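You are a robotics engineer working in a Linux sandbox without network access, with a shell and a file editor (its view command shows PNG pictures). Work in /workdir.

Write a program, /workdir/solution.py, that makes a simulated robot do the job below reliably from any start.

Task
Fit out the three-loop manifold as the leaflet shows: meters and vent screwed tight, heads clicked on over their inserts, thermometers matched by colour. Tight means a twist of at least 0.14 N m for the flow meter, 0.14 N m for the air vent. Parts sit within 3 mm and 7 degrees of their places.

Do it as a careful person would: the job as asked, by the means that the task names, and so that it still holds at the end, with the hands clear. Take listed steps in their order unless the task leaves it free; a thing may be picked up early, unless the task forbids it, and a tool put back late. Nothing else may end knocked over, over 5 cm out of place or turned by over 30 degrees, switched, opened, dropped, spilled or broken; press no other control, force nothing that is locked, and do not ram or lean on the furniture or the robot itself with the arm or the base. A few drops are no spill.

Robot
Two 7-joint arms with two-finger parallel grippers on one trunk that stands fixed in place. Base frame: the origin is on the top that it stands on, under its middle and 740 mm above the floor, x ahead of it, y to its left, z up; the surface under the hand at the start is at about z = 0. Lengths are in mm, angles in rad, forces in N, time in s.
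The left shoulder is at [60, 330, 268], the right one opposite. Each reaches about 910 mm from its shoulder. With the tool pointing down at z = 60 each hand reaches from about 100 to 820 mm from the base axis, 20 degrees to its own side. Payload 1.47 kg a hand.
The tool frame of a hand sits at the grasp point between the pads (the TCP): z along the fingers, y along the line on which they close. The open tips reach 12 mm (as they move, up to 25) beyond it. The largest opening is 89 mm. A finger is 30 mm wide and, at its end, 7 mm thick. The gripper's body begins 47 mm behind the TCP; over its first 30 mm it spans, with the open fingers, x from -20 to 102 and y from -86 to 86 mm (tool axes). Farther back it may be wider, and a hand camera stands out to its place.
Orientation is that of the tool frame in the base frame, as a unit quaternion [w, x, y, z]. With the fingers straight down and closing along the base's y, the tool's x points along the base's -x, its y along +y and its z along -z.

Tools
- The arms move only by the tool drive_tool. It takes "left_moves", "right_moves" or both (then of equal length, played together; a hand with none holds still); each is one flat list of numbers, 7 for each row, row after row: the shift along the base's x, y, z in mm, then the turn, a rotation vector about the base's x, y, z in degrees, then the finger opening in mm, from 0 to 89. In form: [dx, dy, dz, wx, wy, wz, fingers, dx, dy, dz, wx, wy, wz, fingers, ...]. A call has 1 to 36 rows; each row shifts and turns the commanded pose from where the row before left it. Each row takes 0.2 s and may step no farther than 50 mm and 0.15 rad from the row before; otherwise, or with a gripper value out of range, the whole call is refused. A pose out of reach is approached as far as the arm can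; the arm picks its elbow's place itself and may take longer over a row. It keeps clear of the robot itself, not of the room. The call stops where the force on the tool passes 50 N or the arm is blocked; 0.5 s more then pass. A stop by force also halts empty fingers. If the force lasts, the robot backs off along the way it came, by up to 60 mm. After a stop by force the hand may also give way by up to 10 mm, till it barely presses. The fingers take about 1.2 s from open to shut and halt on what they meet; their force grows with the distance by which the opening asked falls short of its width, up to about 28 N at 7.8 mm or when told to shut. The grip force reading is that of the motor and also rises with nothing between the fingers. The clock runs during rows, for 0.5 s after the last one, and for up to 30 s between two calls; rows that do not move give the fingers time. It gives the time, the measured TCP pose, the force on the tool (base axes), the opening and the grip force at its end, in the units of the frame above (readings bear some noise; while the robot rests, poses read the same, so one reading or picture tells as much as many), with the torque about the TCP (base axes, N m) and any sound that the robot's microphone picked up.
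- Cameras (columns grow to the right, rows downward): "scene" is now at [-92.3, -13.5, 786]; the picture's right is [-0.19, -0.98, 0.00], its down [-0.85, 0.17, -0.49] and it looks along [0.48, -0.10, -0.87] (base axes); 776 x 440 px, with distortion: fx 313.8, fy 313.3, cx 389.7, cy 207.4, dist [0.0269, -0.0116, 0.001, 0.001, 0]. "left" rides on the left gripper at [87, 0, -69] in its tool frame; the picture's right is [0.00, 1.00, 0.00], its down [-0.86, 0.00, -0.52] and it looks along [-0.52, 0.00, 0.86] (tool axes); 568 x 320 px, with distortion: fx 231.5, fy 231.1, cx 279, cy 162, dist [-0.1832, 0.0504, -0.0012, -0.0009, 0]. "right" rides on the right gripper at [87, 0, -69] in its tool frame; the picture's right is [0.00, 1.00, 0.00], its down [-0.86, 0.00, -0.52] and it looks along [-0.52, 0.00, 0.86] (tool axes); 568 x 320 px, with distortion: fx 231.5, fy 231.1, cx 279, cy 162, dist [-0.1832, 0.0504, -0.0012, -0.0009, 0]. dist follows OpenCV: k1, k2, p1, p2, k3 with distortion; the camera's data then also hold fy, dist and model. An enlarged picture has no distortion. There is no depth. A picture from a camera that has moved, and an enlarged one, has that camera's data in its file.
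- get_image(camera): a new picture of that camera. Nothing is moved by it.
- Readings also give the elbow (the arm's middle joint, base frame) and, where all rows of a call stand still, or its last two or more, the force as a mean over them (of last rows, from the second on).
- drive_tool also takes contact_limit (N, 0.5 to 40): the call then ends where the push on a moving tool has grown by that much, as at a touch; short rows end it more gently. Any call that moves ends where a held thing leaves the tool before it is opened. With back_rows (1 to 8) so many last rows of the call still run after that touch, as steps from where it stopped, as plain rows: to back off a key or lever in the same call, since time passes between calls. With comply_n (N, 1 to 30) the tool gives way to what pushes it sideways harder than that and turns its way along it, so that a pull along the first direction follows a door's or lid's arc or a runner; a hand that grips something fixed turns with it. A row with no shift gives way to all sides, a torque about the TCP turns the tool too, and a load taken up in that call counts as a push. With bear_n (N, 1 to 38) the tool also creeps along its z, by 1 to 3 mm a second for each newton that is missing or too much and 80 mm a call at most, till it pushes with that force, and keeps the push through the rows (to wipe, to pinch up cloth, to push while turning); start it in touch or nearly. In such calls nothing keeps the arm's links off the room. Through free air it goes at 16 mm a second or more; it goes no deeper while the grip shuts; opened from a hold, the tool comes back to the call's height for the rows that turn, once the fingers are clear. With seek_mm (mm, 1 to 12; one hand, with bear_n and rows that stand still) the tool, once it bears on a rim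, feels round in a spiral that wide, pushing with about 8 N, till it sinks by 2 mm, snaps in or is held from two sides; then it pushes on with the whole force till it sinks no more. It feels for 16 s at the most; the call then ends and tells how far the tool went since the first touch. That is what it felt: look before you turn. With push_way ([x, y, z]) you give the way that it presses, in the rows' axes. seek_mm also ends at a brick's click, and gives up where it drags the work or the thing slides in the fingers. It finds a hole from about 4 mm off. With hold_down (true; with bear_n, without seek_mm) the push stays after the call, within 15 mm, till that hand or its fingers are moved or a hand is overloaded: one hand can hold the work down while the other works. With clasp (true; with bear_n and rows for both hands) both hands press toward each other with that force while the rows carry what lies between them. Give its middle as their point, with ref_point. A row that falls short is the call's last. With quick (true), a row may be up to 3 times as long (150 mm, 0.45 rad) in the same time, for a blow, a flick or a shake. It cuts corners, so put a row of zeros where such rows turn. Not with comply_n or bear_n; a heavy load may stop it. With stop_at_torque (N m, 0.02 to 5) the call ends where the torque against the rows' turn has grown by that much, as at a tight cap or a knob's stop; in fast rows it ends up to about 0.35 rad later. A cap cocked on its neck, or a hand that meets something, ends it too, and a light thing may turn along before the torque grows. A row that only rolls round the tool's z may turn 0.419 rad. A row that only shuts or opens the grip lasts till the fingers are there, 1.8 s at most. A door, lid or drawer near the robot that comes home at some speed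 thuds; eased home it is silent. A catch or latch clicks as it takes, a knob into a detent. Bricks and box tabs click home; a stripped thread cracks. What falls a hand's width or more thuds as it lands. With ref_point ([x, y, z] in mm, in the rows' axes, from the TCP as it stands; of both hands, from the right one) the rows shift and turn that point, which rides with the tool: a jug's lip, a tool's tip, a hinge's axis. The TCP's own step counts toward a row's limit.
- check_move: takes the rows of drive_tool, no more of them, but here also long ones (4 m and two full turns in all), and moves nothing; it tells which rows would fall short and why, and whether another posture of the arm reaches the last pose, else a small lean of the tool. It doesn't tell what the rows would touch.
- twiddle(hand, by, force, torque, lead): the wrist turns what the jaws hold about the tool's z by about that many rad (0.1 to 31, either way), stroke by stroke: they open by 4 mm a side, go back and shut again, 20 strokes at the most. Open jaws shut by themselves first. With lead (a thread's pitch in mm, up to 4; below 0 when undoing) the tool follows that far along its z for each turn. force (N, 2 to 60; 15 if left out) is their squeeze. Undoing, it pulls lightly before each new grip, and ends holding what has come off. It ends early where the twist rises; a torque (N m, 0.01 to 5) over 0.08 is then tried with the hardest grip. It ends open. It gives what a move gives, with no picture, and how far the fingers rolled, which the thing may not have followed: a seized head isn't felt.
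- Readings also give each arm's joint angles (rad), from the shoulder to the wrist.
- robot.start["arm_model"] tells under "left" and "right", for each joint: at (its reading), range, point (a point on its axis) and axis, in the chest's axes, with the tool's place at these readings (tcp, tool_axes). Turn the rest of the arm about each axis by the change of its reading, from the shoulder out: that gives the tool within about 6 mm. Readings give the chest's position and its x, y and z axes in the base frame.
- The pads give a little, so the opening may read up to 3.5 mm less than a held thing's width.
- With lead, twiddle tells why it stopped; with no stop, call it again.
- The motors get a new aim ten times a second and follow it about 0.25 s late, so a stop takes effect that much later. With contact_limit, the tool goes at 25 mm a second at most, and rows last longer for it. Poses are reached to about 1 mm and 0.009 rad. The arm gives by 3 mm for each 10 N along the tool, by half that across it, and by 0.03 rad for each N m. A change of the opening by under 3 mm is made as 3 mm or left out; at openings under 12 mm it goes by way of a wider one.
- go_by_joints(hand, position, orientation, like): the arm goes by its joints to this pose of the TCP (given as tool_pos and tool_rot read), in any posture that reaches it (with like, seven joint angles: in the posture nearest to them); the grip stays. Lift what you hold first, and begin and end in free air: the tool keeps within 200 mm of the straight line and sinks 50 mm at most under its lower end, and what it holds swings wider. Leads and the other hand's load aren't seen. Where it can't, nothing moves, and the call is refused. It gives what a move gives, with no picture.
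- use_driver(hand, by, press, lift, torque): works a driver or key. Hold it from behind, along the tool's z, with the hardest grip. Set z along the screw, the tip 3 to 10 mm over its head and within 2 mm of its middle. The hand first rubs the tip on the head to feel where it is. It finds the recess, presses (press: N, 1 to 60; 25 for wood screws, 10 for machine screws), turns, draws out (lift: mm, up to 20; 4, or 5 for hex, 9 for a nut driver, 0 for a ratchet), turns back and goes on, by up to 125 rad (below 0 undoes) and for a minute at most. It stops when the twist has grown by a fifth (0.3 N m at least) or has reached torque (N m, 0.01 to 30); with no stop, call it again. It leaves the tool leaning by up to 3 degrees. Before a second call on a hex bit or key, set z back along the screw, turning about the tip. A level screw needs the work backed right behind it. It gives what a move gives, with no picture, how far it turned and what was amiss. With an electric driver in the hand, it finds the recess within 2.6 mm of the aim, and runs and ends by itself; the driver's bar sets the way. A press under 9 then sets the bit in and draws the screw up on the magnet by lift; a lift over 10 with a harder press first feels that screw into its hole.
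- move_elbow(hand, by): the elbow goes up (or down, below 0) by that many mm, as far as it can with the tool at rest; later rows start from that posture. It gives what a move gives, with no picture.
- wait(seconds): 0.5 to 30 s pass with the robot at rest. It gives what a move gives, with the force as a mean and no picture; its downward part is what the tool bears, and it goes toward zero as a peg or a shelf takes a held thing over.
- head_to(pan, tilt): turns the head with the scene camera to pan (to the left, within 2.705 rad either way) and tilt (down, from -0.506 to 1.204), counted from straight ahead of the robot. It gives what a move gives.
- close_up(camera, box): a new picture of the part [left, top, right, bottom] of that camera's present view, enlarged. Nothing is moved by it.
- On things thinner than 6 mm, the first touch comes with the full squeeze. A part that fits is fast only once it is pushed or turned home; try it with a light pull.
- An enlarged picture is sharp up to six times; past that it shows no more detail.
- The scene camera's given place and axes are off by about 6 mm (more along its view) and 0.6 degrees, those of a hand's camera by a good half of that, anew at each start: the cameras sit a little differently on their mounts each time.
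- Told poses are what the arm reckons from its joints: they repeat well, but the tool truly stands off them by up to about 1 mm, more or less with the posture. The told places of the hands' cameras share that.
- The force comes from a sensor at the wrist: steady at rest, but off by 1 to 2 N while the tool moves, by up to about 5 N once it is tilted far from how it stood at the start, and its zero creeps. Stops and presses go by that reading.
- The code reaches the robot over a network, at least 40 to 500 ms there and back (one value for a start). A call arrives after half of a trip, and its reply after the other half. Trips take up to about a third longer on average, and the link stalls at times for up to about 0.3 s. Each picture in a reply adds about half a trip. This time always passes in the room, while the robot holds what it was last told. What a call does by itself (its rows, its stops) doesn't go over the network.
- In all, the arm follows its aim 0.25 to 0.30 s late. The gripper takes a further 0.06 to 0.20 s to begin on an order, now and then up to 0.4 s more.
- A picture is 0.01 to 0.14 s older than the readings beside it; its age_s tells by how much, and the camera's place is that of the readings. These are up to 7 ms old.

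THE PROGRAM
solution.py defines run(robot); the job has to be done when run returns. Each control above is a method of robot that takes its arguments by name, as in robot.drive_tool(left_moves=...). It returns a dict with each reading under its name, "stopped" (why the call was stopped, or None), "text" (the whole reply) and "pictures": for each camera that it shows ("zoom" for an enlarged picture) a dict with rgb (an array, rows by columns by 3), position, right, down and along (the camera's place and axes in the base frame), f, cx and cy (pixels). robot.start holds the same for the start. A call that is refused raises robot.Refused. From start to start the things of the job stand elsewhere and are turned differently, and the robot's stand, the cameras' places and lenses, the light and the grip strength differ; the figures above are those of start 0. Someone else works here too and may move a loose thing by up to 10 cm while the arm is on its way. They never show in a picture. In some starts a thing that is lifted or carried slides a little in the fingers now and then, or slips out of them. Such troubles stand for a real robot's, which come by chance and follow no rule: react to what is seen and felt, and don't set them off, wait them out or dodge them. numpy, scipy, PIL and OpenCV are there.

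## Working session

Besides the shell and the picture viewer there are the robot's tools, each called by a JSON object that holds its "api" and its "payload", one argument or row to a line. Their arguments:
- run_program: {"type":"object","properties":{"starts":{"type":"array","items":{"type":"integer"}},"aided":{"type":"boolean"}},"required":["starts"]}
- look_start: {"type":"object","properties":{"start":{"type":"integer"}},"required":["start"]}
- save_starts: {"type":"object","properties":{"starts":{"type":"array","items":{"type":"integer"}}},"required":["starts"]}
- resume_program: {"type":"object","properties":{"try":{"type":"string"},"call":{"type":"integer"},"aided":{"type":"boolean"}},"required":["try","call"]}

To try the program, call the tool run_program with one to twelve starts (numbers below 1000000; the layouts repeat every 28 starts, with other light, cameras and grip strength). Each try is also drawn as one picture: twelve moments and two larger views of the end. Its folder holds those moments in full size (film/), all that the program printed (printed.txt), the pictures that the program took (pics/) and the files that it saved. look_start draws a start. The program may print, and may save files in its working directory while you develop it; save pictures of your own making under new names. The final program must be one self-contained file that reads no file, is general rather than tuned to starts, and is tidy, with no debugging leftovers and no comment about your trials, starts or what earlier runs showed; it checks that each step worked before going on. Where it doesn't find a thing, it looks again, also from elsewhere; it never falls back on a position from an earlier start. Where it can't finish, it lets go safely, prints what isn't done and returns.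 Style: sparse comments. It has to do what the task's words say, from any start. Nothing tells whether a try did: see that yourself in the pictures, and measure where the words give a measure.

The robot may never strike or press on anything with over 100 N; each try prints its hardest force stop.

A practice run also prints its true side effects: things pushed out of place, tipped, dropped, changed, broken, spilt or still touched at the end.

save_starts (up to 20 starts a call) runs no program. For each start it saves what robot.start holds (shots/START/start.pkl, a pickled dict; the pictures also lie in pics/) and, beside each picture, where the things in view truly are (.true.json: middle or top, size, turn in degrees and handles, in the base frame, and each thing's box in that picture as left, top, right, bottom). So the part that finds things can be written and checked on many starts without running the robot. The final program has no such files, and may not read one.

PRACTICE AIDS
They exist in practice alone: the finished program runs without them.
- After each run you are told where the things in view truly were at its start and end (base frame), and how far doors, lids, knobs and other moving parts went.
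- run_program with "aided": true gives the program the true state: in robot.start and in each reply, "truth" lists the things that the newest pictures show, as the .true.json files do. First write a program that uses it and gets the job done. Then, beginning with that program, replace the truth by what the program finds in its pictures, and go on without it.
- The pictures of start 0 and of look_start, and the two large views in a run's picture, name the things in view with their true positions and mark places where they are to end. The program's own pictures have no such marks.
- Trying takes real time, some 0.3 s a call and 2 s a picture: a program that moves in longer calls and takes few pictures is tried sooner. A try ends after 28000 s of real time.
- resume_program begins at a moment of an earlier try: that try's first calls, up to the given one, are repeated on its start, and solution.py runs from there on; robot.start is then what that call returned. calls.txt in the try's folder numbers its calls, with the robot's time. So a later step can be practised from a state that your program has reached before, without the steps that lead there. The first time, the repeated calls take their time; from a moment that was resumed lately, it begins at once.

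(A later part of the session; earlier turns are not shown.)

```bash
cd /workdir && cat src/5_motion.py src/6_scene.py
```

```text
# ---------------------------------------------------------------- moving

LOOSE_LAYER = box((-100, 900), (-900, 900), (0, 55))
BERTH = 22


class Arm:
    """One arm with its gripper and camera; obstacles() tells what it has to keep clear of."""

    def __init__(self, link, hand, obstacles):
        self.link, self.hand, self.obstacles = link, hand, obstacles
        self.side = 1 if hand == "left" else -1
        self.shoulder = SHOULDERS[hand]
        self.other = None
        self.opening = self.gap
        self.hold, self.above, self.missed = None, None, []
        self.mount, self.gain = np.zeros(6), np.ones(3)
        aside = postures(hand, self.shoulder + vec(-20, self.side * 400, 90), spin(2, -self.side * np.pi / 2) @ DOWN)
        self.rest = aside[strain(aside).argmin()]

    @property
    def pose(self):
        w, x, y, z = self.link.state[self.hand + "_tool_rot"]
        return np.array(self.link.state[self.hand + "_tool_pos"], float), Rotation.from_quat([x, y, z, w]).as_matrix()

    @property
    def joints(self):
        return np.array(self.link.state[self.hand + "_joint angles"], float)

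    @property
    def gap(self):
        return min(self.link.state[self.hand + "_finger_gap"], WIDEST)

    @property
    def force(self):
        return np.array(self.link.state[self.hand + "_ft_force"], float)

    @property
    def is_parked(self):
        return norm(self.pose[0] - link_frames(self.hand, self.rest)[7][0]) < 10

    def shapes(self, q):
        """The arm and its gripper in this posture, with the berth that the other arm gives them."""
        frames = link_frames(self.hand, q)
        centres, _ = arm_balls(self.hand, q)
        p, R = frames[7]
        return [rod(self.shoulder - 110 * Z, self.shoulder + 110 * Z, 140), rod(self.shoulder, centres[2], 135),
                rod(centres[2] - 90 * Z, centres[2] + 100 * Z, 135), rod(centres[3], frames[5][0], 100),
                rod(frames[5][0], centres[8], 85), rod(p - R[:, 2] * 300, p - R[:, 2] * 50, 80),
                box((-50, 122), (-96, 96), (-110, 35)).moved(p, R)]

    def room(self, q, balls, shapes):
        """The clearance of postures (n, 7), with the hand covered by these balls."""
        centres, radii = arm_balls(self.hand, q)
        hand = carried(balls, *link_frames(self.hand, q)[7])
        upper = norm(hand[:, :, None] - centres[:, None, :3], axis=-1) - balls[:, 3:] - radii[:3]
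        return np.min([clearance(shapes + TRUNK, hand, balls[:, 3], 30), upper.min((1, 2)),
                       clearance(shapes + TRUNK, centres[:, 3:], radii[3:], 30),
                       clearance(shapes + TRUNK[:4], centres[:, :3], radii[:3], 30)], 0)

    def posture(self, p, R, near=None, pull=0.05):
        """The best free posture for a tool pose while the other arm is parked, with its cost; or None and infinity."""
        q = postures(self.hand, p, R)
        cost = strain(q) + pull * ((q - (self.joints if near is None else near)) ** 2).sum(1)
        order = np.argsort(cost)[:48:2]
        if len(order):
            room = self.room(q[order], hand_balls(60)[-24:], self.obstacles() + self.other.shapes(self.other.rest))
            cost = np.where(room > 0, cost[order] + 0.02 * np.maximum(12 - room, 0), np.inf)
            if np.isfinite(cost.min()):
                return q[order[cost.argmin()]], cost.min()
        return None, np.inf

    def travel_room(self, q):
        balls = hand_balls(self.gap)
        balls = np.vstack([balls[::2], balls[-24:]] + ([self.hold.balls] if self.hold else []))
        return self.room(q, balls, self.obstacles() + self.other.shapes(self.other.joints) + [LOOSE_LAYER])

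    def is_free(self, a, b):
        """Whether the way between two postures is roomy; near its ends it may be as tight as they are."""
        q = np.linspace(a, b, int(np.abs(b - a).max() / 0.04) + 3)
        room, tool = self.travel_room(q), link_frames(self.hand, q)[7][0]
        needed = np.min([room[end] - 3 + 0.15 * norm(tool - tool[end], axis=1) for end in (0, -1)], 0)
        return (room >= np.minimum(needed, BERTH)).all()

    def stops_near(self, q):
        """Roomy postures above and round this one, through which the arm may come or go."""
        p, R = link_frames(self.hand, q)[7]
        middle = self.shoulder + 330 * unit((p - self.shoulder) * (1, 1, 0)) + 110 * Z
        upright = between(R[:, 2], -Z) @ R
        poses = [(p + 70 * Z, R), (p + 160 * Z, R), (p + 130 * Z, upright), (middle, upright), (middle, R)]
        poses += [(p + 150 * heading(azimuth, 0.8), R) for azimuth in rad(np.arange(0, 360, 60))]
        found = [self.posture(*pose, near=q, pull=1.0)[0] for pose in poses]
        return [q for q in found if q is not None and self.travel_room(q[None])[0] > BERTH / 2]

    def routes(self, goal):
        """Gives free ways to a posture, the shortest first, as the postures to pass through."""
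        if self.is_free(self.joints, goal):
            yield [goal]
        stops = np.array([self.joints, goal] + self.stops_near(self.joints) + self.stops_near(goal))
        lengths = np.abs(stops[:, None] - stops).max(2) + 0.7
        lengths[0, 1] = 0
        is_open = cache(lambda a, b: self.is_free(stops[a], stops[b]))
        while True:
            before, path = dijkstra(lengths, indices=0, return_predecessors=True)[1], [1]
            if before[1] < 0:
                return
            while path[0]:
                path.insert(0, before[path[0]])
            legs = list(zip(path, path[1:]))
            blocked = [leg for leg in legs if not is_open(*leg)]
            if not blocked:
                yield list(stops[path[1:]])
            for leg in blocked or [max(legs, key=lambda leg: lengths[leg])]:
                lengths[leg] = 0

    def rows_along(self, a, b, most=None):
        """Rows that lead the tool the way it takes when the joints move evenly from posture a to b."""
        p, R = link_frames(self.hand, np.linspace(a, b, 400))[7]
        turns = Rotation.from_matrix(R)
        steps = np.maximum(norm(np.diff(p, axis=0), axis=1) / 42, (turns[1:] * turns[:-1].inv()).magnitude() / 0.125)
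        way = np.concatenate([[0], np.cumsum(steps + 1e-9)])
        count = min(int(way[-1]) + 1, most or 999)
        marks = np.interp(np.linspace(0, way[-1], count + 1), way, np.arange(len(way))).round().astype(int)
        twists = (turns[marks[1:]] * turns[marks[:-1]].inv()).as_rotvec(degrees=True)
        return np.hstack([np.diff(p[marks], axis=0), twists, np.full((count, 1), self.opening)]).ravel().tolist()

    def follow(self, q):
        """Leads the tool to where a posture has it, then swings the elbow into that posture."""
        rows = self.rows_along(self.joints, q)
        for k in range(0, len(rows), 36 * 7):
            stopped = self.drive(rows[k:k + 36 * 7])["stopped"]
            if stopped:
                raise Trouble(f"the {self.hand} arm did not get there: {stopped}")
        p, R = link_frames(self.hand, q)[7]
        if norm(self.pose[0] - p) > 8:
            raise Trouble(f"the {self.hand} arm fell short")
        if np.abs(self.joints - q).max() > 0.25 and self.is_free(self.joints, q):
            x, y, z, w = Rotation.from_matrix(R).as_quat().tolist()
            with suppress(Trouble):
                self.link.call("go_by_joints", hand=self.hand, position=p.tolist(), orientation=[w, x, y, z],
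                               like=q.tolist())

    def travel(self, goal):
        """Goes to a posture by a route that is free and that the arm can follow."""
        self.withdraw()
        for route in islice(self.routes(goal), 3):
            legs = list(zip([self.joints] + route, route))
            if self.can_drive([value for a, b in legs for value in self.rows_along(a, b, 36 // len(legs))]):
                for a, b in legs:
                    for q in np.linspace(a, b, int(abs(b[0] - a[0]) / 1.4) + 2)[1:]:
                        self.follow(q)
                return
        raise Trouble(f"the {self.hand} arm has no free way")

    def park(self):
        if not self.is_parked:
            self.travel(self.rest)

    def go(self, q):
        self.other.park()
        self.travel(q)

    def hover(self, stand):
        """Goes to the place from which the hand comes straight down to a stand."""
        self.missed.append(stand)
        q, _ = self.posture(stand.p + stand.rise * way_up(stand.R), stand.R, near=stand.q, pull=2.0)
        if q is None:
            raise Trouble(f"the {self.hand} arm cannot reach {stand.p.round()}")
        self.go(q)
        if not self.can_drive(self.rows_to(stand.p, stand.R)):
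            raise Trouble(f"the {self.hand} arm cannot come down at {stand.p.round()}")
        self.missed.pop()
        self.above = self.pose[0][2]

    def misses_near(self, p, R):
        """How often the arm has failed to get to a tool pose like this one."""
        return sum(norm(stand.p - p) < 40 and norm(rotvec(stand.R @ R.T)) < 0.45 for stand in self.missed)

    def withdraw(self):
        """Rises to the height at which the hand last hovered."""
        if self.above is not None:
            p, R = self.pose
            if p[2] < self.above - 3:
                way = way_up(R)
                if self.glide(p + way * (self.above - p[2]) / way[2], step=10, contact_limit=15):
                    raise Trouble(f"the {self.hand} hand was stopped on its way up")
            self.above = None

    def rows_to(self, p, R=None, step=30.0):
        here, now = self.pose
        twist = np.zeros(3) if R is None else rotvec(R @ now.T)
        count = int(np.ceil(np.clip(max(norm(p - here) / step, norm(twist) / 0.12), 1, 36)))
        return [*((p - here) / count).tolist(), *np.degrees(twist / count).tolist(), float(self.opening)] * count

    def drive(self, rows, **options):
        return self.link.call("drive_tool", **{self.hand + "_moves": rows}, **options)

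    def can_drive(self, rows):
        with suppress(Trouble):
            return "every row is in reach" in self.link.call("check_move", **{self.hand + "_moves": rows})["text"]
        return False

    def glide(self, p, R=None, step=30.0, **options):
        """Moves the tool straight; tells why it was stopped, if it was."""
        return self.drive(self.rows_to(p, R, step), **options)["stopped"]

    def push(self, depth, force):
        """Pushes straight down, giving way sideways, until it bears with that force."""
        return self.drive(self.rows_to(self.pose[0] - depth * Z, step=1.5), contact_limit=force, comply_n=1.5)

    def press(self, force, depth):
        """Presses down step by step, easing sideways, until it bears with the force or has sunk so deep.

        It lets up again, and tells whether something snapped in.
        """
        start, idle, shift, snapped = self.pose[0], self.force, np.zeros(3), False
        while shift[2] > -50 and start[2] - self.pose[0][2] < depth:
            load = self.force - idle
            if load[2] > (0.6 * force if snapped else force):
                break
            step = vec(*np.clip(0.3 * load[:2], -1.5, 1.5), -2)
            reply = self.drive(self.rows_to(self.pose[0] + step))
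            shift += step
            snapped |= "snap" in reply["text"]
            if reply["stopped"]:
                return snapped
        self.glide(2 * self.pose[0] - start - shift, step=8)
        return snapped

    def grip(self, opening):
        if abs(opening - self.opening) > 1:
            self.opening = opening
            self.drive([0.0] * 6 + [float(opening)])
        return self.gap

    def view(self, point, half_height):
        """An enlarged picture round a point, so many mm up and down from it."""
        p, R = self.pose
        seen = (point - p) @ R - LENS
        depth = max(seen @ GAZE, 30)
        frame = self.link.robot.start["pictures"][self.hand]
        size = vec(*frame["rgb"].shape[1::-1])
        slope = vec(seen[1], seen @ np.cross(GAZE, Y)) / depth
        middle = vec(frame["cx"], frame["cy"]) + frame["f"] * slope * (1 - 0.17 * min(slope @ slope, 1))
        half = size * min(frame["f"] * half_height / depth / size[1], 0.5)
        middle = np.clip(middle, half, size - half)
        reply = self.link.call("close_up", camera=self.hand, box=[*(middle - half).tolist(), *(middle + half).tolist()])
        fingers = [shape.moved(p, R) for shape in finger_shapes(self.gap)]
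        return View(next(iter(reply["pictures"].values())), self.hand, self.gain, self.mount, fingers)

    def aim(self, point, reach, slants, bearings=range(-135, 181, 45), away=()):
        """Puts the camera so far from a point, looking at it with one of the slants from the vertical.

        bearings are the choices for the side that the camera's top faces, from the outward direction;
        both are in degrees. The place keeps apart from the eyes given as away.
        """
        outward = np.arctan2(*(point - self.shoulder)[1::-1])
        marks = point + grid((-14, 0, 14), (-14, 0, 14), [6])
        walls = [shape for shape in self.obstacles() + TRUNK if shape.distance(point[None])[0] > 3]
        balls = hand_balls(WIDEST)
        choices = []
        for rank, slant in enumerate(rad(slants)):
            for bearing in rad(bearings):
                R = spin(2, outward + bearing + np.pi) @ DOWN @ spin(1, np.arctan2(-GAZE[0], GAZE[2]) - slant)
                eye = point - R @ GAZE * reach
                p = eye - R @ LENS
                is_clear = clearance(walls, carried(balls, p, R), balls[:, 3], BERTH) == BERTH
                if is_clear and all(norm(eye - other) > 0.33 * reach for other in away):
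                    q, cost = self.posture(p, R, pull=0.15)
                    if q is not None:
                        choices.append((cost + 0.8 * rank + 5 * hidden(walls, marks, eye, 0, 8, reach).mean(), q))
            if choices and min(cost for cost, _ in choices) < 2.0 + 0.8 * rank:
                break
        for _, q in sorted(choices, key=lambda choice: choice[0])[:3]:
            try:
                return self.go(q)
            except Trouble:
                continue
        raise Trouble(f"the {self.hand} camera cannot be aimed at {point.round()}")


class Link:
    """The line to the robot; keeps the latest readings."""

    def __init__(self, robot):
        self.robot, self.state = robot, robot.start

    def call(self, name, **arguments):
        try:
            reply = getattr(self.robot, name)(**arguments)
        except self.robot.Refused as refusal:
            raise Trouble(f"{name} was refused: {refusal}") from None
        if "left_tool_pos" in reply:
            self.state = reply
        return reply


# ---------------------------------------------------------------- finding the manifold and what stands round it

def best_place(view, marks, places):
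    """Of places (x, y, yaw), the one at which marks (colour, weight, points) fit the picture best."""
    R, p = spin(2, places[:, 2]), places * (1, 1, 0)
    score = sum(weight * view.share(colour, carried(points, p, R)).mean(1) for colour, weight, points in marks)
    return places[score.argmax()], score.max()


def search_place(view, marks, xs, ys, yaws):
    place, _ = best_place(view, marks, grid(np.arange(*xs, 8), np.arange(*ys, 8), rad(np.arange(*yaws, 3))))
    fine = np.linspace(-1, 1, 9)
    place, score = best_place(view, marks, place + grid(8 * fine, 8 * fine, 0.06 * fine))
    return place * (1, 1, 0), spin(2, place[2]), score


def spot_manifold(view):
    mouths = np.array([mouth for kind, mouth in PORTS if kind in RIMS])
    marks = [(RED, 1, grid((31, 46, 61), [199], [95])), (BLUE, 1, grid((-61, -46, -31), [199], [75])),
             (BRASS, 1, np.vstack([mouths - 3 * Z, [(46, 175, 78), (-46, 175, 58)]])),
             (PALE, 0.5, grid([46], (-100, -32, 32, 100, 112), [80])),
             (PALE, 0.5, grid([-46], (-130, -100, -32, 32, 100), [60])),
             (WOOD, 0.5, grid([-92], np.arange(-170, 225, 30), [12])),
             (TABLE, 0.5, np.vstack([grid([-110], np.arange(-170, 225, 30), [0]), grid((-90, -60), (-194, 243), [0])]))]
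    return search_place(view, marks, (150, 480), (-420, 380), (-21, 22))


def spot_leaflet(view):
    """The leaflet stands like a tent; gives its shapes, thickened by what the place may be off."""
    depth, width, height = LEAFLET

    def face(ys, shares):
        y, share = grid(ys, shares).T
        return np.stack([depth * (share - 1), y, height * share], 1)

    across, sides, up = np.linspace(-0.9, 0.9, 12) * width, vec(-1, 1), (0.05, 0.15, 0.25, 0.35, 0.45)
    inside = [face(across, (0.02, 0.05)), face(sides * (width - 7), up), face(across, np.linspace(0.1, 0.9, 6))]
    outside = [grid((-depth - 7, -depth - 14), across, [0]), face(sides * (width + 9), up)]
    marks = [(PAPER, 1, points) for points in inside] + [(PAPER, -1, points) for points in outside]
    marks.append((TABLE, 0.5, outside[0]))
    p, R, _ = search_place(view, marks, (420, 760), (-450, 450), (-30, 31))
    lean = np.arctan2(depth, height)
    half = (5, width + 8, np.hypot(depth, height) / 2 + 3)
    shapes = [Shape((side * depth / 2, 0, height / 2), spin(1, -side * lean), half) for side in (-1, 1)]
    shapes += [box((-share * depth, share * depth), (-width - 8, width + 8), (0, (1 - share) * height + 5))
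               for share in (1, 0.7, 0.4)]
    return [shape.moved(p, R) for shape in shapes]


def spot_clutter(view):
    """The staple carton and the coil of pipe, where they are in sight."""
    shapes = []
    top = grid(np.linspace(-48, 48, 5), np.linspace(-73, 73, 7), [70])
    beside = np.vstack([grid([68], np.linspace(-73, 73, 7), [70]), grid([-66], np.linspace(-73, 73, 7), [0])])
    ends = grid(np.linspace(-48, 48, 5), (-1, 1), (0, 70)) * (1, 92, 1)
    marks = [(WOOD, 1, top), (WOOD, -0.5, beside), (WOOD, -0.3, ends), (TABLE, 0.2, beside)]
    p, R, score = search_place(view, marks, (450, 760), (-750, 750), (-24, 25))
    if score > 0.5:
        shapes.append(box((-63, 63), (-88, 88), (0, 74)).moved(p, R))
    ring = heading(np.linspace(0, 2 * np.pi, 24, endpoint=False), np.full(24, np.pi / 2)).T
    marks = [(RED, 0.5, ring * 110 + 22 * Z), (RED, 0.5, ring * 124 + 22 * Z), (RED, -0.5, ring * 75 + 22 * Z)]
    p, _, score = search_place(view, marks, (400, 800), (-800, 800), (0, 1))
    if score > 0.25:
        shapes += [rod(p + 120 * a + 25 * Z, p + 120 * b + 25 * Z, 27) for a, b in zip(ring[::2], np.roll(ring, -3, 0)[::2])]
    return shapes


def fit_manifold(views, p, R):
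    """Fits the manifold's place and the mounts of the hand cameras to the ports' rims in the views."""
    rims = [(mouth, RIMS[kind]) for kind, mouth in PORTS if kind in RIMS]
    start = np.concatenate([p[:2], [rotvec(R)[2]], np.zeros(12 + 2 * len(views))])
    sigma = np.concatenate([(15, 15, 0.05), (3, 3, 5, 0.006, 0.006, 0.006) * 2, np.full(2 * len(views), 0.5)])

    def place(x):
        return vec(*x[:2], 0), spin(2, x[2])

    def mount(x, hand):
        return x[3:9] if hand == HANDS[0] else x[9:15]

    def misses(x):
        p, R = place(x)
        return np.array([(views[k].project(p + R @ mouth, views[k].mounted(mount(x, views[k].camera))) - uv)
                         / views[k].scale(p + mouth) + x[15 + 2 * k:17 + 2 * k] for k, mouth, uv in sightings])

    x = start
    for span in (20, 4):
        sightings = []
        for k, view in enumerate(views):
            view.remount(mount(x, view.camera))
            for mouth, radii in rims:
                expected = p + R @ mouth
                if view.shows(view.project(expected), 20):
                    centre, score = find_rim(view, expected, radii, span)
                    if score > 0.3:
                        sightings.append((k, mouth, view.project(centre)))
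        if len(sightings) < 3 * len(views):
            raise Trouble("the manifold's ports are not to be seen")
        for loss in ("soft_l1", "cauchy"):
            x = least_squares(lambda y: np.concatenate([misses(y).ravel() / 0.6, (y - start) / sigma / 2]), x,
                              loss=loss, x_scale=sigma).x
        p, R = place(x)
    if np.median(norm(misses(x), axis=1)) > 0.6:
        raise Trouble("the manifold's ports do not fit its shape")
    return p, R, {hand: mount(x, hand) for hand in HANDS}
```

```bash
cd /workdir && cat src/8_plan.py src/9_bench.py
```

```text
# ---------------------------------------------------------------- choosing grasps

STEEPEST = rad(67)
AZIMUTHS = rad(np.arange(0, 360, 15))
RELEASE = 9


@dataclass(eq=False)
class Hold:
    """A part between the pads: the tool's pose in the part's frame."""
    kind: Kind
    p: np.ndarray
    R: np.ndarray
    width: float
    cost: float = 0.0
    is_firm: bool = True

    def part_at(self, p, R):
        """The part's pose when the tool has this one."""
        return p - R @ self.R.T @ self.p, R @ self.R.T

    @property
    def balls(self):
        body = self.kind.body
        balls = np.array([(0, 0, z, r + 1) for z0, z1, r, *_ in body.tiers
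                          for z in np.linspace(z0 + 3, z1 - 3, int((z1 - z0) / 14) + 2)])
        return np.hstack([(balls[:, :3] - self.p) @ self.R, balls[:, 3:]])


@cache
def side_holds(kind):
    """Ways to hold a part across its axis."""
    found = []
    for rank, (z0, z1, r) in enumerate(kind.grips):
        tip, balls = tip_reach(2 * r), hand_balls(2 * r + 3.2)
        line = Z * np.linspace(z0, z1, 30)[:, None]
        anchors = np.linspace(z0, z1, 7)[1::2] if z1 - z0 > 20 else [(z0 + z1) / 2]
        leans = rad([0, 15, 28, 37, 45, 53, 62, 76, 90, 105, 120, 135, 150])
        for lean, flip, anchor, across, depth in grid(leans, (0, np.pi), anchors, (-9, -4.5, 0, 4.5, 9), (2, 5, 9, 15)):
            R = spin(1, lean) @ DOWN @ spin(2, flip)
            p = Z * anchor - R @ vec(across, 0, tip - depth)
            x, _, z = ((line - p) @ R).T
            inset = np.min([15 - np.abs(x), tip - z, z - tip + PAD_LENGTH], 0)
            length = (z1 - z0) * (inset > 1.5).mean()
            if length > 6 and (distance(kind.body.shapes, carried(balls, p, R), 50) - balls[:, 3]).min() > 1.3:
                cost = 0.08 * max(min(z1 - z0, 20) - length, 0) + 0.1 * max(8 - inset.max(), 0) + 0.01 * abs(across)
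                found.append(Hold(kind, p, R, 2 * r, cost + 1.5 * rank))
    return found


@cache
def pinches(kind):
    """Ways to pinch a lying part askew or by its ends; they serve to move it aside."""
    found = []
    middle = Z * kind.body.length / 2
    skin = kind.body.surface(1.0) - middle
    for skew in rad([angle for angle in range(10, 360, 10) if angle != 180]):
        R = spin(1, np.pi / 2) @ DOWN @ spin(2, skew)
        x, y, z = (skin @ R).T
        ends = [(x[end], z[end]) for end in (y < y.min() + 1.2, y > y.max() - 1.2)]
        width = 2 * round(np.ptp(y) / 2)
        for across, depth in grid(np.arange(-16, 17, 4), (0, 3, 7, 11)):
            insets = [np.minimum(15 - np.abs(x + across), depth + 1 - z) for x, z in ends]
            touches = [x[inset > 2.5] for (x, _), inset in zip(ends, insets)]
            if all(map(len, touches)):
                askew = np.abs(touches[0][:, None] - touches[1]).min() / width
                cost = 1.0 + 3 * askew + 0.2 * max(8 - min(map(max, insets)), 0)
                if askew < 0.45:
                    p = middle - R @ vec(across, -(y.min() + y.max()) / 2, tip_reach(width) - depth)
                    found.append(Hold(kind, p, R, width, cost, is_firm=False))
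    return found


@cache
def touches(kind):
    """Ways to set the finger tips on top of a part: upright, or else leaning on their edge."""
    opening, top = (8, 26) if kind is INSERT else (0, kind.body.length)
    found = [Hold(kind, Z * (top + tip_reach(opening)), DOWN, opening)]
    for lean, flip in grid(rad([20, 32, 42]), (0, np.pi)):
        R = spin(1, lean) @ DOWN @ spin(2, flip)
        edge = vec(-15 * np.sign(R[2, 0]), 0, tip_reach(opening))
        found.append(Hold(kind, Z * top - R @ edge, R, opening, 2.0))
    return found


def top_hold(kind):
    """The way to hold a part from above, for screwing it."""
    low, high, radius = kind.grips[0]
    return Hold(kind, Z * (max(low + 1, high - 24) + tip_reach(2 * radius)), DOWN, 2 * radius)


def way_up(R):
    """The way in which a tool rises without moving across its pads."""
    return unit(Z - R[..., 2:, 1] * R[..., 1])


def leeway(shapes, p, R, openings, rises=(0,)):
    """The clearance of the hand at tool poses (n) over these finger openings and heights above them."""
    balls = np.vstack([hand_balls(opening)[:None if k == 0 else -24] for k, opening in enumerate(openings)])
    centres = carried(balls, p, R)
    up = way_up(R)[:, None]
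    return np.min([clearance(shapes, centres + rise * up, balls[:, 3], 8) for rise in rises], 0)


@dataclass
class Stand:
    """A tool pose at the work, and the posture above it from which the hand goes straight there."""
    p: np.ndarray
    R: np.ndarray
    rise: float
    q: np.ndarray
    cost: float


@dataclass
class Grasp:
    """How an arm takes a part, and where it lets go of it."""
    cost: float
    arm: Arm = None
    hold: Hold = None
    opening: float = 0.0
    stand: Stand = None
    setting: Stand = None


class Planner:
    """Finds how one arm takes a part and sets it down at one of the goals (places, rotations, costs)."""

    def __init__(self, arm, shapes, goals):
        self.arm, self.shapes, self.goals = arm, shapes + TRUNK, goals
        self.reaches, self.settings = {}, {}

    def stand(self, p, R, rise):
        key = tuple((p / 25).round()), tuple(R.round(2).ravel())
        if key not in self.reaches:
            low, cost = self.arm.posture(p, R, pull=0.01)
            high = None if low is None else self.arm.posture(p + rise * way_up(R), R, near=low, pull=2.0)[0]
            cost += 2 * self.arm.misses_near(p, R) + 0.004 * max(norm(p - self.arm.shoulder) - 600, 0)
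            self.reaches[key] = cost if high is not None and np.abs(high - low).max() < 0.7 else np.inf, low
        cost, low = self.reaches[key]
        return Stand(p, R, rise, low, cost)

    def setting(self, hold):
        """The best stand for letting go of a part that is held like this."""
        if hold not in self.settings:
            places, turns, costs = self.goals
            p, R = places + turns @ hold.p, turns @ hold.R
            tilts = np.arccos(np.clip(-R[:, 2, 2], -1, 1))
            rows = np.flatnonzero((tilts < STEEPEST + 0.1) & (np.abs(R[:, 2, 1]) < 0.3))
            room = leeway(self.shapes, p[rows], R[rows], (hold.width + RELEASE, hold.width), (0, 14, 35))
            costs = costs[rows] + 0.12 * (8 - room) + 0.5 * tilts[rows] ** 2
            best = Stand(None, None, 0, None, np.inf)
            for k in np.argsort(costs):
                if room[k] > 1.5 and costs[k] < best.cost - 0.2:
                    stand = self.stand(p[rows[k]], R[rows[k]], max(70, 125 - p[rows[k], 2]))
                    stand.cost += costs[k]
                    best = min(best, stand, key=lambda choice: choice.cost)
            self.settings[hold] = best
        return self.settings[hold]

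    def grasp(self, part, holds, dice, jitter=0.0):
        """The best way to take a part by one of these holds."""
        flat = spin(2, np.arctan2(-part.axis[1], -part.axis[0])) @ spin(1, -angle_of(part.axis, Z))
        turns = flat @ spin(2, AZIMUTHS)
        usable = [hold for hold in holds if ((self.goals[1] @ hold.R)[:, 2, 2] < -np.cos(STEEPEST)).any()]
        which = np.repeat(np.arange(len(usable)), len(turns))
        p = np.concatenate([part.p + turns @ hold.p for hold in usable])
        R = np.concatenate([turns @ hold.R for hold in usable])
        widths = np.array([hold.width for hold in usable])[which]
        tilts, slopes = np.arccos(np.clip(-R[:, 2, 2], -1, 1)), np.abs(R[:, 2, 1])
        costs = np.array([hold.cost for hold in usable])[which] + 0.5 * tilts ** 2 + 2.5 * slopes
        costs += jitter * dice.random(len(costs))
        lowest = p[:, 2] + tip_reach(widths) * R[:, 2, 2] - 15.5 * np.abs(R[:, 2, 0]) - (widths / 2 + 9) * slopes
        rows = np.flatnonzero((tilts < STEEPEST) & (slopes < 0.53) & (lowest > 1.5))
        rows = rows[np.argsort(costs[rows])]
        near = [shape for shape in self.shapes if shape.distance(part.middle[None])[0] < 300]
        best = Grasp(np.inf)
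        for start in range(0, len(rows), 400):
            chunk = rows[start:start + 400]
            if costs[chunk[0]] + 1.0 > best.cost:
                break
            slack, openings = np.zeros(len(chunk)), np.zeros(len(chunk))
            for width in np.unique(widths[chunk]):
                for margin in (2.5, 4.5, 7.0):
                    ok = np.flatnonzero((widths[chunk] == width) & (slack >= {2.5: 0, 4.5: 2.5, 7.0: 4.5}[margin]))
                    opening = width + 2 * margin
                    room = leeway(near, p[chunk[ok]], R[chunk[ok]], (opening, width))
                    ok, room = ok[room > 1], room[room > 1]
                    above = leeway(near + part.shapes, p[chunk[ok]], R[chunk[ok]], (opening,), (12, 28, 50))
                    room = np.minimum(np.minimum(room, above), margin)
                    better = room > slack[ok] - 0.3
                    slack[ok[better]], openings[ok[better]] = room[better], opening
            totals = costs[chunk] + 0.11 * np.maximum(5.5 - slack, 0) ** 2
            for k in np.argsort(totals):
                if slack[k] > 1 and totals[k] + 1.0 < best.cost:
                    row, hold = chunk[k], usable[which[chunk[k]]]
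                    stand = self.stand(p[row], R[row], max(55, 85 - lowest[row]))
                    total = totals[k] + stand.cost
                    if total < best.cost:
                        total += self.setting(hold).cost
                    if total < best.cost:
                        best = Grasp(total, self.arm, hold, openings[k], stand, self.setting(hold))
        return best


def port_goals(foot):
    return np.tile(foot, (len(AZIMUTHS), 1)), spin(2, AZIMUTHS), np.zeros(len(AZIMUTHS))


def table_goals(kind, spots, uprights, arms):
    """Poses in which a part stands or lies at these spots, each with the cost for one of the arms to take it anew."""
    rank, azimuth, upright = grid(np.arange(len(spots)), AZIMUTHS[::3], uprights).T
    turns = spin(2, azimuth) @ spin(1, (upright - 1) * np.pi / 2)
    axes = turns[:, :, 2]
    middles = spots[rank.astype(int)] * (1, 1, 0) + kind.body.rest_height(axes[:, 2])[:, None] * Z
    tools = turns @ spin(1, (1 - upright) * np.pi / 4) @ DOWN
    costs = [min(arm.posture(middle + 15 * Z, R @ spin(2, flip), pull=0)[1] for arm in arms for flip in (0, np.pi))
             for middle, R in zip(middles, tools)]
    return middles - axes * kind.body.length / 2, turns, np.minimum(costs, 4) + 0.05 * rank


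def way_out(shapes, part, p, R, width):
    """The sideways shift from which a gripped part and the fingers can be lifted most freely."""
    skin = part.p + part.kind.body.surface(5.0) @ part.R.T
    fingers = hand_balls(width)[:-24]
    centres = np.vstack([skin, carried(fingers, p, R)])
    radii = np.concatenate([np.zeros(len(skin)), fingers[:, 3]])
    shifts = grid(np.arange(-21, 22, 3), np.arange(-21, 22, 3), [0])
    steps = [(0.5, 3), (1, 3), (1, 12), (1, 22), (1, 34), (1, 48), (1, 64)]
    near = [shape for shape in shapes if shape.distance(part.middle[None])[0] < 110]
    room = np.mean([np.minimum((distance(near, centres + (share * shifts + rise * Z)[:, None], 14) - radii).min(1), 1.5)
                    for share, rise in steps], 0)
    return shifts[np.argmax(room - 0.06 * norm(shifts, axis=1))]


# ---------------------------------------------------------------- keeping track of the table

UNSEEN = [box((120, 800), (-800, 800), (0, 150)), box((430, 800), (-520, 520), (0, 265))]
TABLE_CELLS = grid(np.arange(0, 561, 35), np.arange(-770, 771, 35), [15])
CREDIBLE = 0.45


@dataclass(eq=False)
class Port:
    """A place on the manifold, with the part that stands in it."""
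    kind: Kind
    mouth: np.ndarray
    part: Part = None
    is_done: bool = False

    def foot(self, depth):
        return self.mouth - depth * Z

    def fill(self, depth):
        self.part = Part(self.kind, self.foot(depth), Z)


class Bench:
    """What is known of the things on the table, and the ways to look for them."""

    def __init__(self, robot):
        self.link = Link(robot)
        self.dice = np.random.default_rng(0)
        self.manifold, self.clutter = [], UNSEEN
        self.holders, self.parts, self.ports = [], [], []
        self.overview, self.last_seen = None, {}
        self.arms = [Arm(self.link, hand, self.obstacles) for hand in HANDS]
        self.arms[0].other, self.arms[1].other = self.arms[::-1]

    def fixtures(self):
        """All that is known to be neither wood nor a loose part."""
        fitted = [shape for port in self.ports if port.part for shape in port.part.shapes]
        return self.manifold[1:] + self.clutter + fitted

    def obstacles(self, but=None):
        loose = [shape for part in self.parts for shape in part.shapes]
        shapes = self.manifold[:1] + self.fixtures() + self.holders + loose
        return [shape for shape in shapes if not but or shape not in but.shapes]

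    def arms_for(self, point):
        """The arms that may reach a point, the nearer one first."""
        arms = sorted(self.arms, key=lambda arm: norm(arm.shoulder - point))
        return [arm for arm in arms if norm(arm.shoulder - point) < 820]

    def look(self, arm, point, reach, half_height, slants, bearings=None, away=()):
        if bearings is None:
            bearings = np.arange(-180, 180, 45) + self.dice.uniform(0, 45)
        arm.aim(point, reach, slants, bearings, away)
        arm.grip(WIDEST)
        view = arm.view(point, half_height)
        view.blinds.append(rod(arm.shoulder, link_frames(arm.hand, arm.joints)[3][0], 70))
        return view

    def scan(self, arm, cells, first, slants):
        """Gives views that together show these cells of the table, beginning near a point."""
        while len(cells) > 1:
            seed = cells[norm(cells - first, axis=1).argmin()]
            point = cells[norm(cells - seed, axis=1) < 190].mean(0)
            try:
                view = self.look(arm, point, 400, 135, slants)
            except Trouble:
                cells = cells[(norm(cells - point, axis=1) > 60) & (norm(cells - seed, axis=1) > 40)]
                continue
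            tried = norm(cells - point, axis=1) < max(50, norm(cells - point, axis=1).min() + 1)
            cells = cells[~tried & ~self.in_sight(view, cells)]
            yield view

    def in_sight(self, view, points):
        blinds = view.blinds + self.fixtures() + TRUNK
        return view.shows(view.project(points), 22) & ~hidden(blinds, points, view.eye, 0, 8, view.eye[2], 60)

    def cells(self):
        """The cells of the table on which a part may lie."""
        return TABLE_CELLS[distance(self.clutter + TRUNK, TABLE_CELLS, 10) > 5]

    def find_manifold(self):
        """A first place for the manifold from the head's camera; notes what stands round it."""
        height, width = self.link.robot.start["pictures"]["scene"]["rgb"].shape[:2]
        for pan, tilt in ((0.0, 0.98), (0.35, 1.1), (-0.35, 1.1)):
            self.link.call("head_to", pan=pan, tilt=tilt)
            reply = self.link.call("close_up", camera="scene", box=[0, 0, width, height])
            view = View(next(iter(reply["pictures"].values())), "scene", np.ones(3), np.zeros(6))
            view.balance(table_gain(view, grid(np.arange(60, 450, 15), np.arange(-450, 450, 15), [0])))
            p, R, score = spot_manifold(view)
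            if score > 3:
                self.overview, self.clutter = view, spot_leaflet(view) + spot_clutter(view)
                self.manifold = [shape.moved(p, R) for shape in manifold_shapes()]
                return p, R
        raise Trouble("the manifold is not to be seen")

    def view_ports(self, arm, middle):
        """Views of the empty manifold from all round, which also show how the camera sits on the hand."""
        views = []
        for bearing, reach, slants in ((-125, 290, (0, 22)), (-45, 220, (22, 35)), (45, 220, (0, 22)),
                                       (125, 290, (22, 35))):
            for spread in (0, 25, 50):
                with suppress(Trouble):
                    views.append(self.look(arm, middle, reach, 100, slants, (bearing - spread, bearing + spread)))
                    break
        return views

    def take_stock(self):
        """Finds the manifold, the holders and the parts."""
        for arm in self.arms * 2:
            with suppress(Trouble):
                arm.park()
        p, R = self.find_manifold()
        cells = self.cells()
        cells = cells[(np.abs(cells[:, 1] - p[1]) < 620) & (distance(self.manifold[:1], cells, 10) > 3.1)]
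        close, wide = [], {}
        for arm in self.arms:
            close += self.view_ports(arm, p + R @ vec(0, 10, 85))
            own = cells[((cells[:, 1] - p[1]) * arm.side > 150) & (cells[:, 0] > 20) & (cells[:, 0] < 500)]
            wide[arm] = list(self.scan(arm, own, p, (0, 20, 35)))
            arm.gain = np.median([table_gain(view, own * (1, 1, 0)) for view in wide[arm]], 0)
        spotted = p
        p, R, mounts = fit_manifold(close, p, R)
        self.manifold = [shape.moved(p, R) for shape in manifold_shapes()]
        self.clutter = [shape.moved(p - spotted, np.eye(3)) for shape in self.clutter]
        self.ports = [Port(kind, p + R @ mouth) for kind, mouth in PORTS]
        for arm, views in wide.items():
            arm.mount = mounts[arm.hand]
            for view in views:
                view.remount(arm.mount)
                view.balance(arm.gain)
        for half in HOLDERS:
            known = self.obstacles() + TRUNK
            found = [find_holder(half, views, known) for views in wide.values()]
            score, holder = max(found, key=lambda choice: choice[0])
            if score > 0.3:
                self.holders.append(holder)
        for views in wide.values():
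            self.note(views)

    def note(self, views, near=None):
        """Takes in the parts that these views show; gives them."""
        found = find_parts(views, self.fixtures() + TRUNK, self.holders + self.manifold[:1], self.dice, near)
        found = [part for part in found if distance(self.clutter + TRUNK, part.middle, 10) > 0]
        for old in list(self.parts):
            same = [new for new in found if norm(new.middle - old.middle) < (28 if new.kind is old.kind else 14)]
            for new in same:
                new.failures = old.failures
            if same and same[0].sightings < 2 and same[0].score < min(0.5, old.score):
                found.remove(same[0])
            elif same or (near and norm((old.middle - near[0])[:2]) < 70
                          and all(self.in_sight(view, old.middle[None])[0] for view in views)):
                self.parts.remove(old)
        self.parts += found
        return found

    def inspect(self, point):
        """Takes a close look at a place from two sides; gives the parts that are there."""
        for arm in self.arms_for(point):
            with suppress(Trouble):
                views = [self.look(arm, point, 300, 85, (0, 20, 35))]
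                views.append(self.look(arm, point, 290, 85, (22, 35, 0, 48), away=[views[0].eye]))
                break
        else:
            raise Trouble(f"no camera can be aimed at {point.round()}")
        for k, holder in enumerate(self.holders):
            if holder.distance(point[None])[0] < 70:
                known = [shape for shape in self.obstacles() + TRUNK if shape is not holder]
                score, found = find_holder(holder.half, views, known, holder)
                if score > 0.4:
                    self.holders[k] = found
        return self.note(views, (point, 110))

    def search(self, kind):
        """Looks over the table until a part of this kind turns up, first where one was last seen."""
        first = self.last_seen.get(kind, self.manifold[0].centre)
        cells = self.cells()
        slants = (0, 20, 35) if self.dice.random() < 0.5 else (20, 35, 0)
        for radius in (140, 330, 2000):
            inside = norm((cells - first)[:, :2], axis=1) < radius
            ring, cells = cells[inside], cells[~inside]
            for arm in self.arms_for(first * (1, 1, 0)) if radius < 2000 else self.arms:
                own = ring[ring[:, 1] * arm.side >= 0] if radius > 140 else ring
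                for view in self.scan(arm, own, first, slants):
                    if any(part.kind is kind and part.score > 0.4 for part in self.note([view])):
                        return

    def promise(self, part):
        """How good a choice a part is to be taken next."""
        room = distance(self.obstacles(but=part) + TRUNK, part.middle, 60)
        return room + 300 * min(part.score, 0.55) - 40 * part.failures

    def check(self, guess, least=CREDIBLE):
        """The part at a guess, freshly measured, or None."""
        found = []
        with suppress(Trouble):
            found = self.inspect(np.minimum(guess.middle, (np.inf, np.inf, 45)))
        found = [part for part in found if part.kind is guess.kind and part.score > least
                 and part.sightings and norm((part.middle - guess.middle)[:2]) < 45]
        if guess in self.parts:
            self.parts.remove(guess)
        if guess.score > CREDIBLE:
            self.last_seen[guess.kind] = guess.middle
        return min(found, key=lambda part: norm(part.middle - guess.middle), default=None)

    def locate(self, kind):
        """A loose part of this kind, freshly measured."""
        for attempt in range(6):
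            guesses = [part for part in self.parts if part.kind is kind]
            if not any(guess.score > 0.4 for guess in guesses) and (attempt or not guesses):
                self.search(kind)
                guesses = [part for part in self.parts if part.kind is kind]
            if not guesses:
                break
            part = self.check(max(guesses, key=self.promise), CREDIBLE - 0.02 * attempt)
            if part:
                return part
        raise Trouble(f"no {kind.name} is to be found")

    def free_spots(self, arm, part):
        """Places on the bare table, near a part and handy for this arm, at which it can be put down."""
        spots = grid(np.arange(100, 430, 25), np.arange(-650, 651, 25), [20])
        room = distance(self.obstacles(but=part) + TRUNK, spots, 110)
        bare = self.overview.share(TABLE, spots[:, None] + grid((-45, 0, 45), (-45, 0, 45), [-20])).mean(1)
        stretch = np.maximum(np.abs(norm((spots - arm.shoulder)[:, :2], axis=1) - 380) - 70, 0)
        cost = 0.002 * norm(spots - part.middle, axis=1) - 0.02 * room + 5 * (room < 60) + 0.008 * stretch - bare
        cost -= 0.006 * distance(self.clutter, spots, 170)
        chosen = []
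        for k in np.argsort(cost):
            if len(chosen) < 3 and all(norm(spots[k] - other) > 70 for other in chosen):
                chosen.append(spots[k])
        return np.array(chosen)
```

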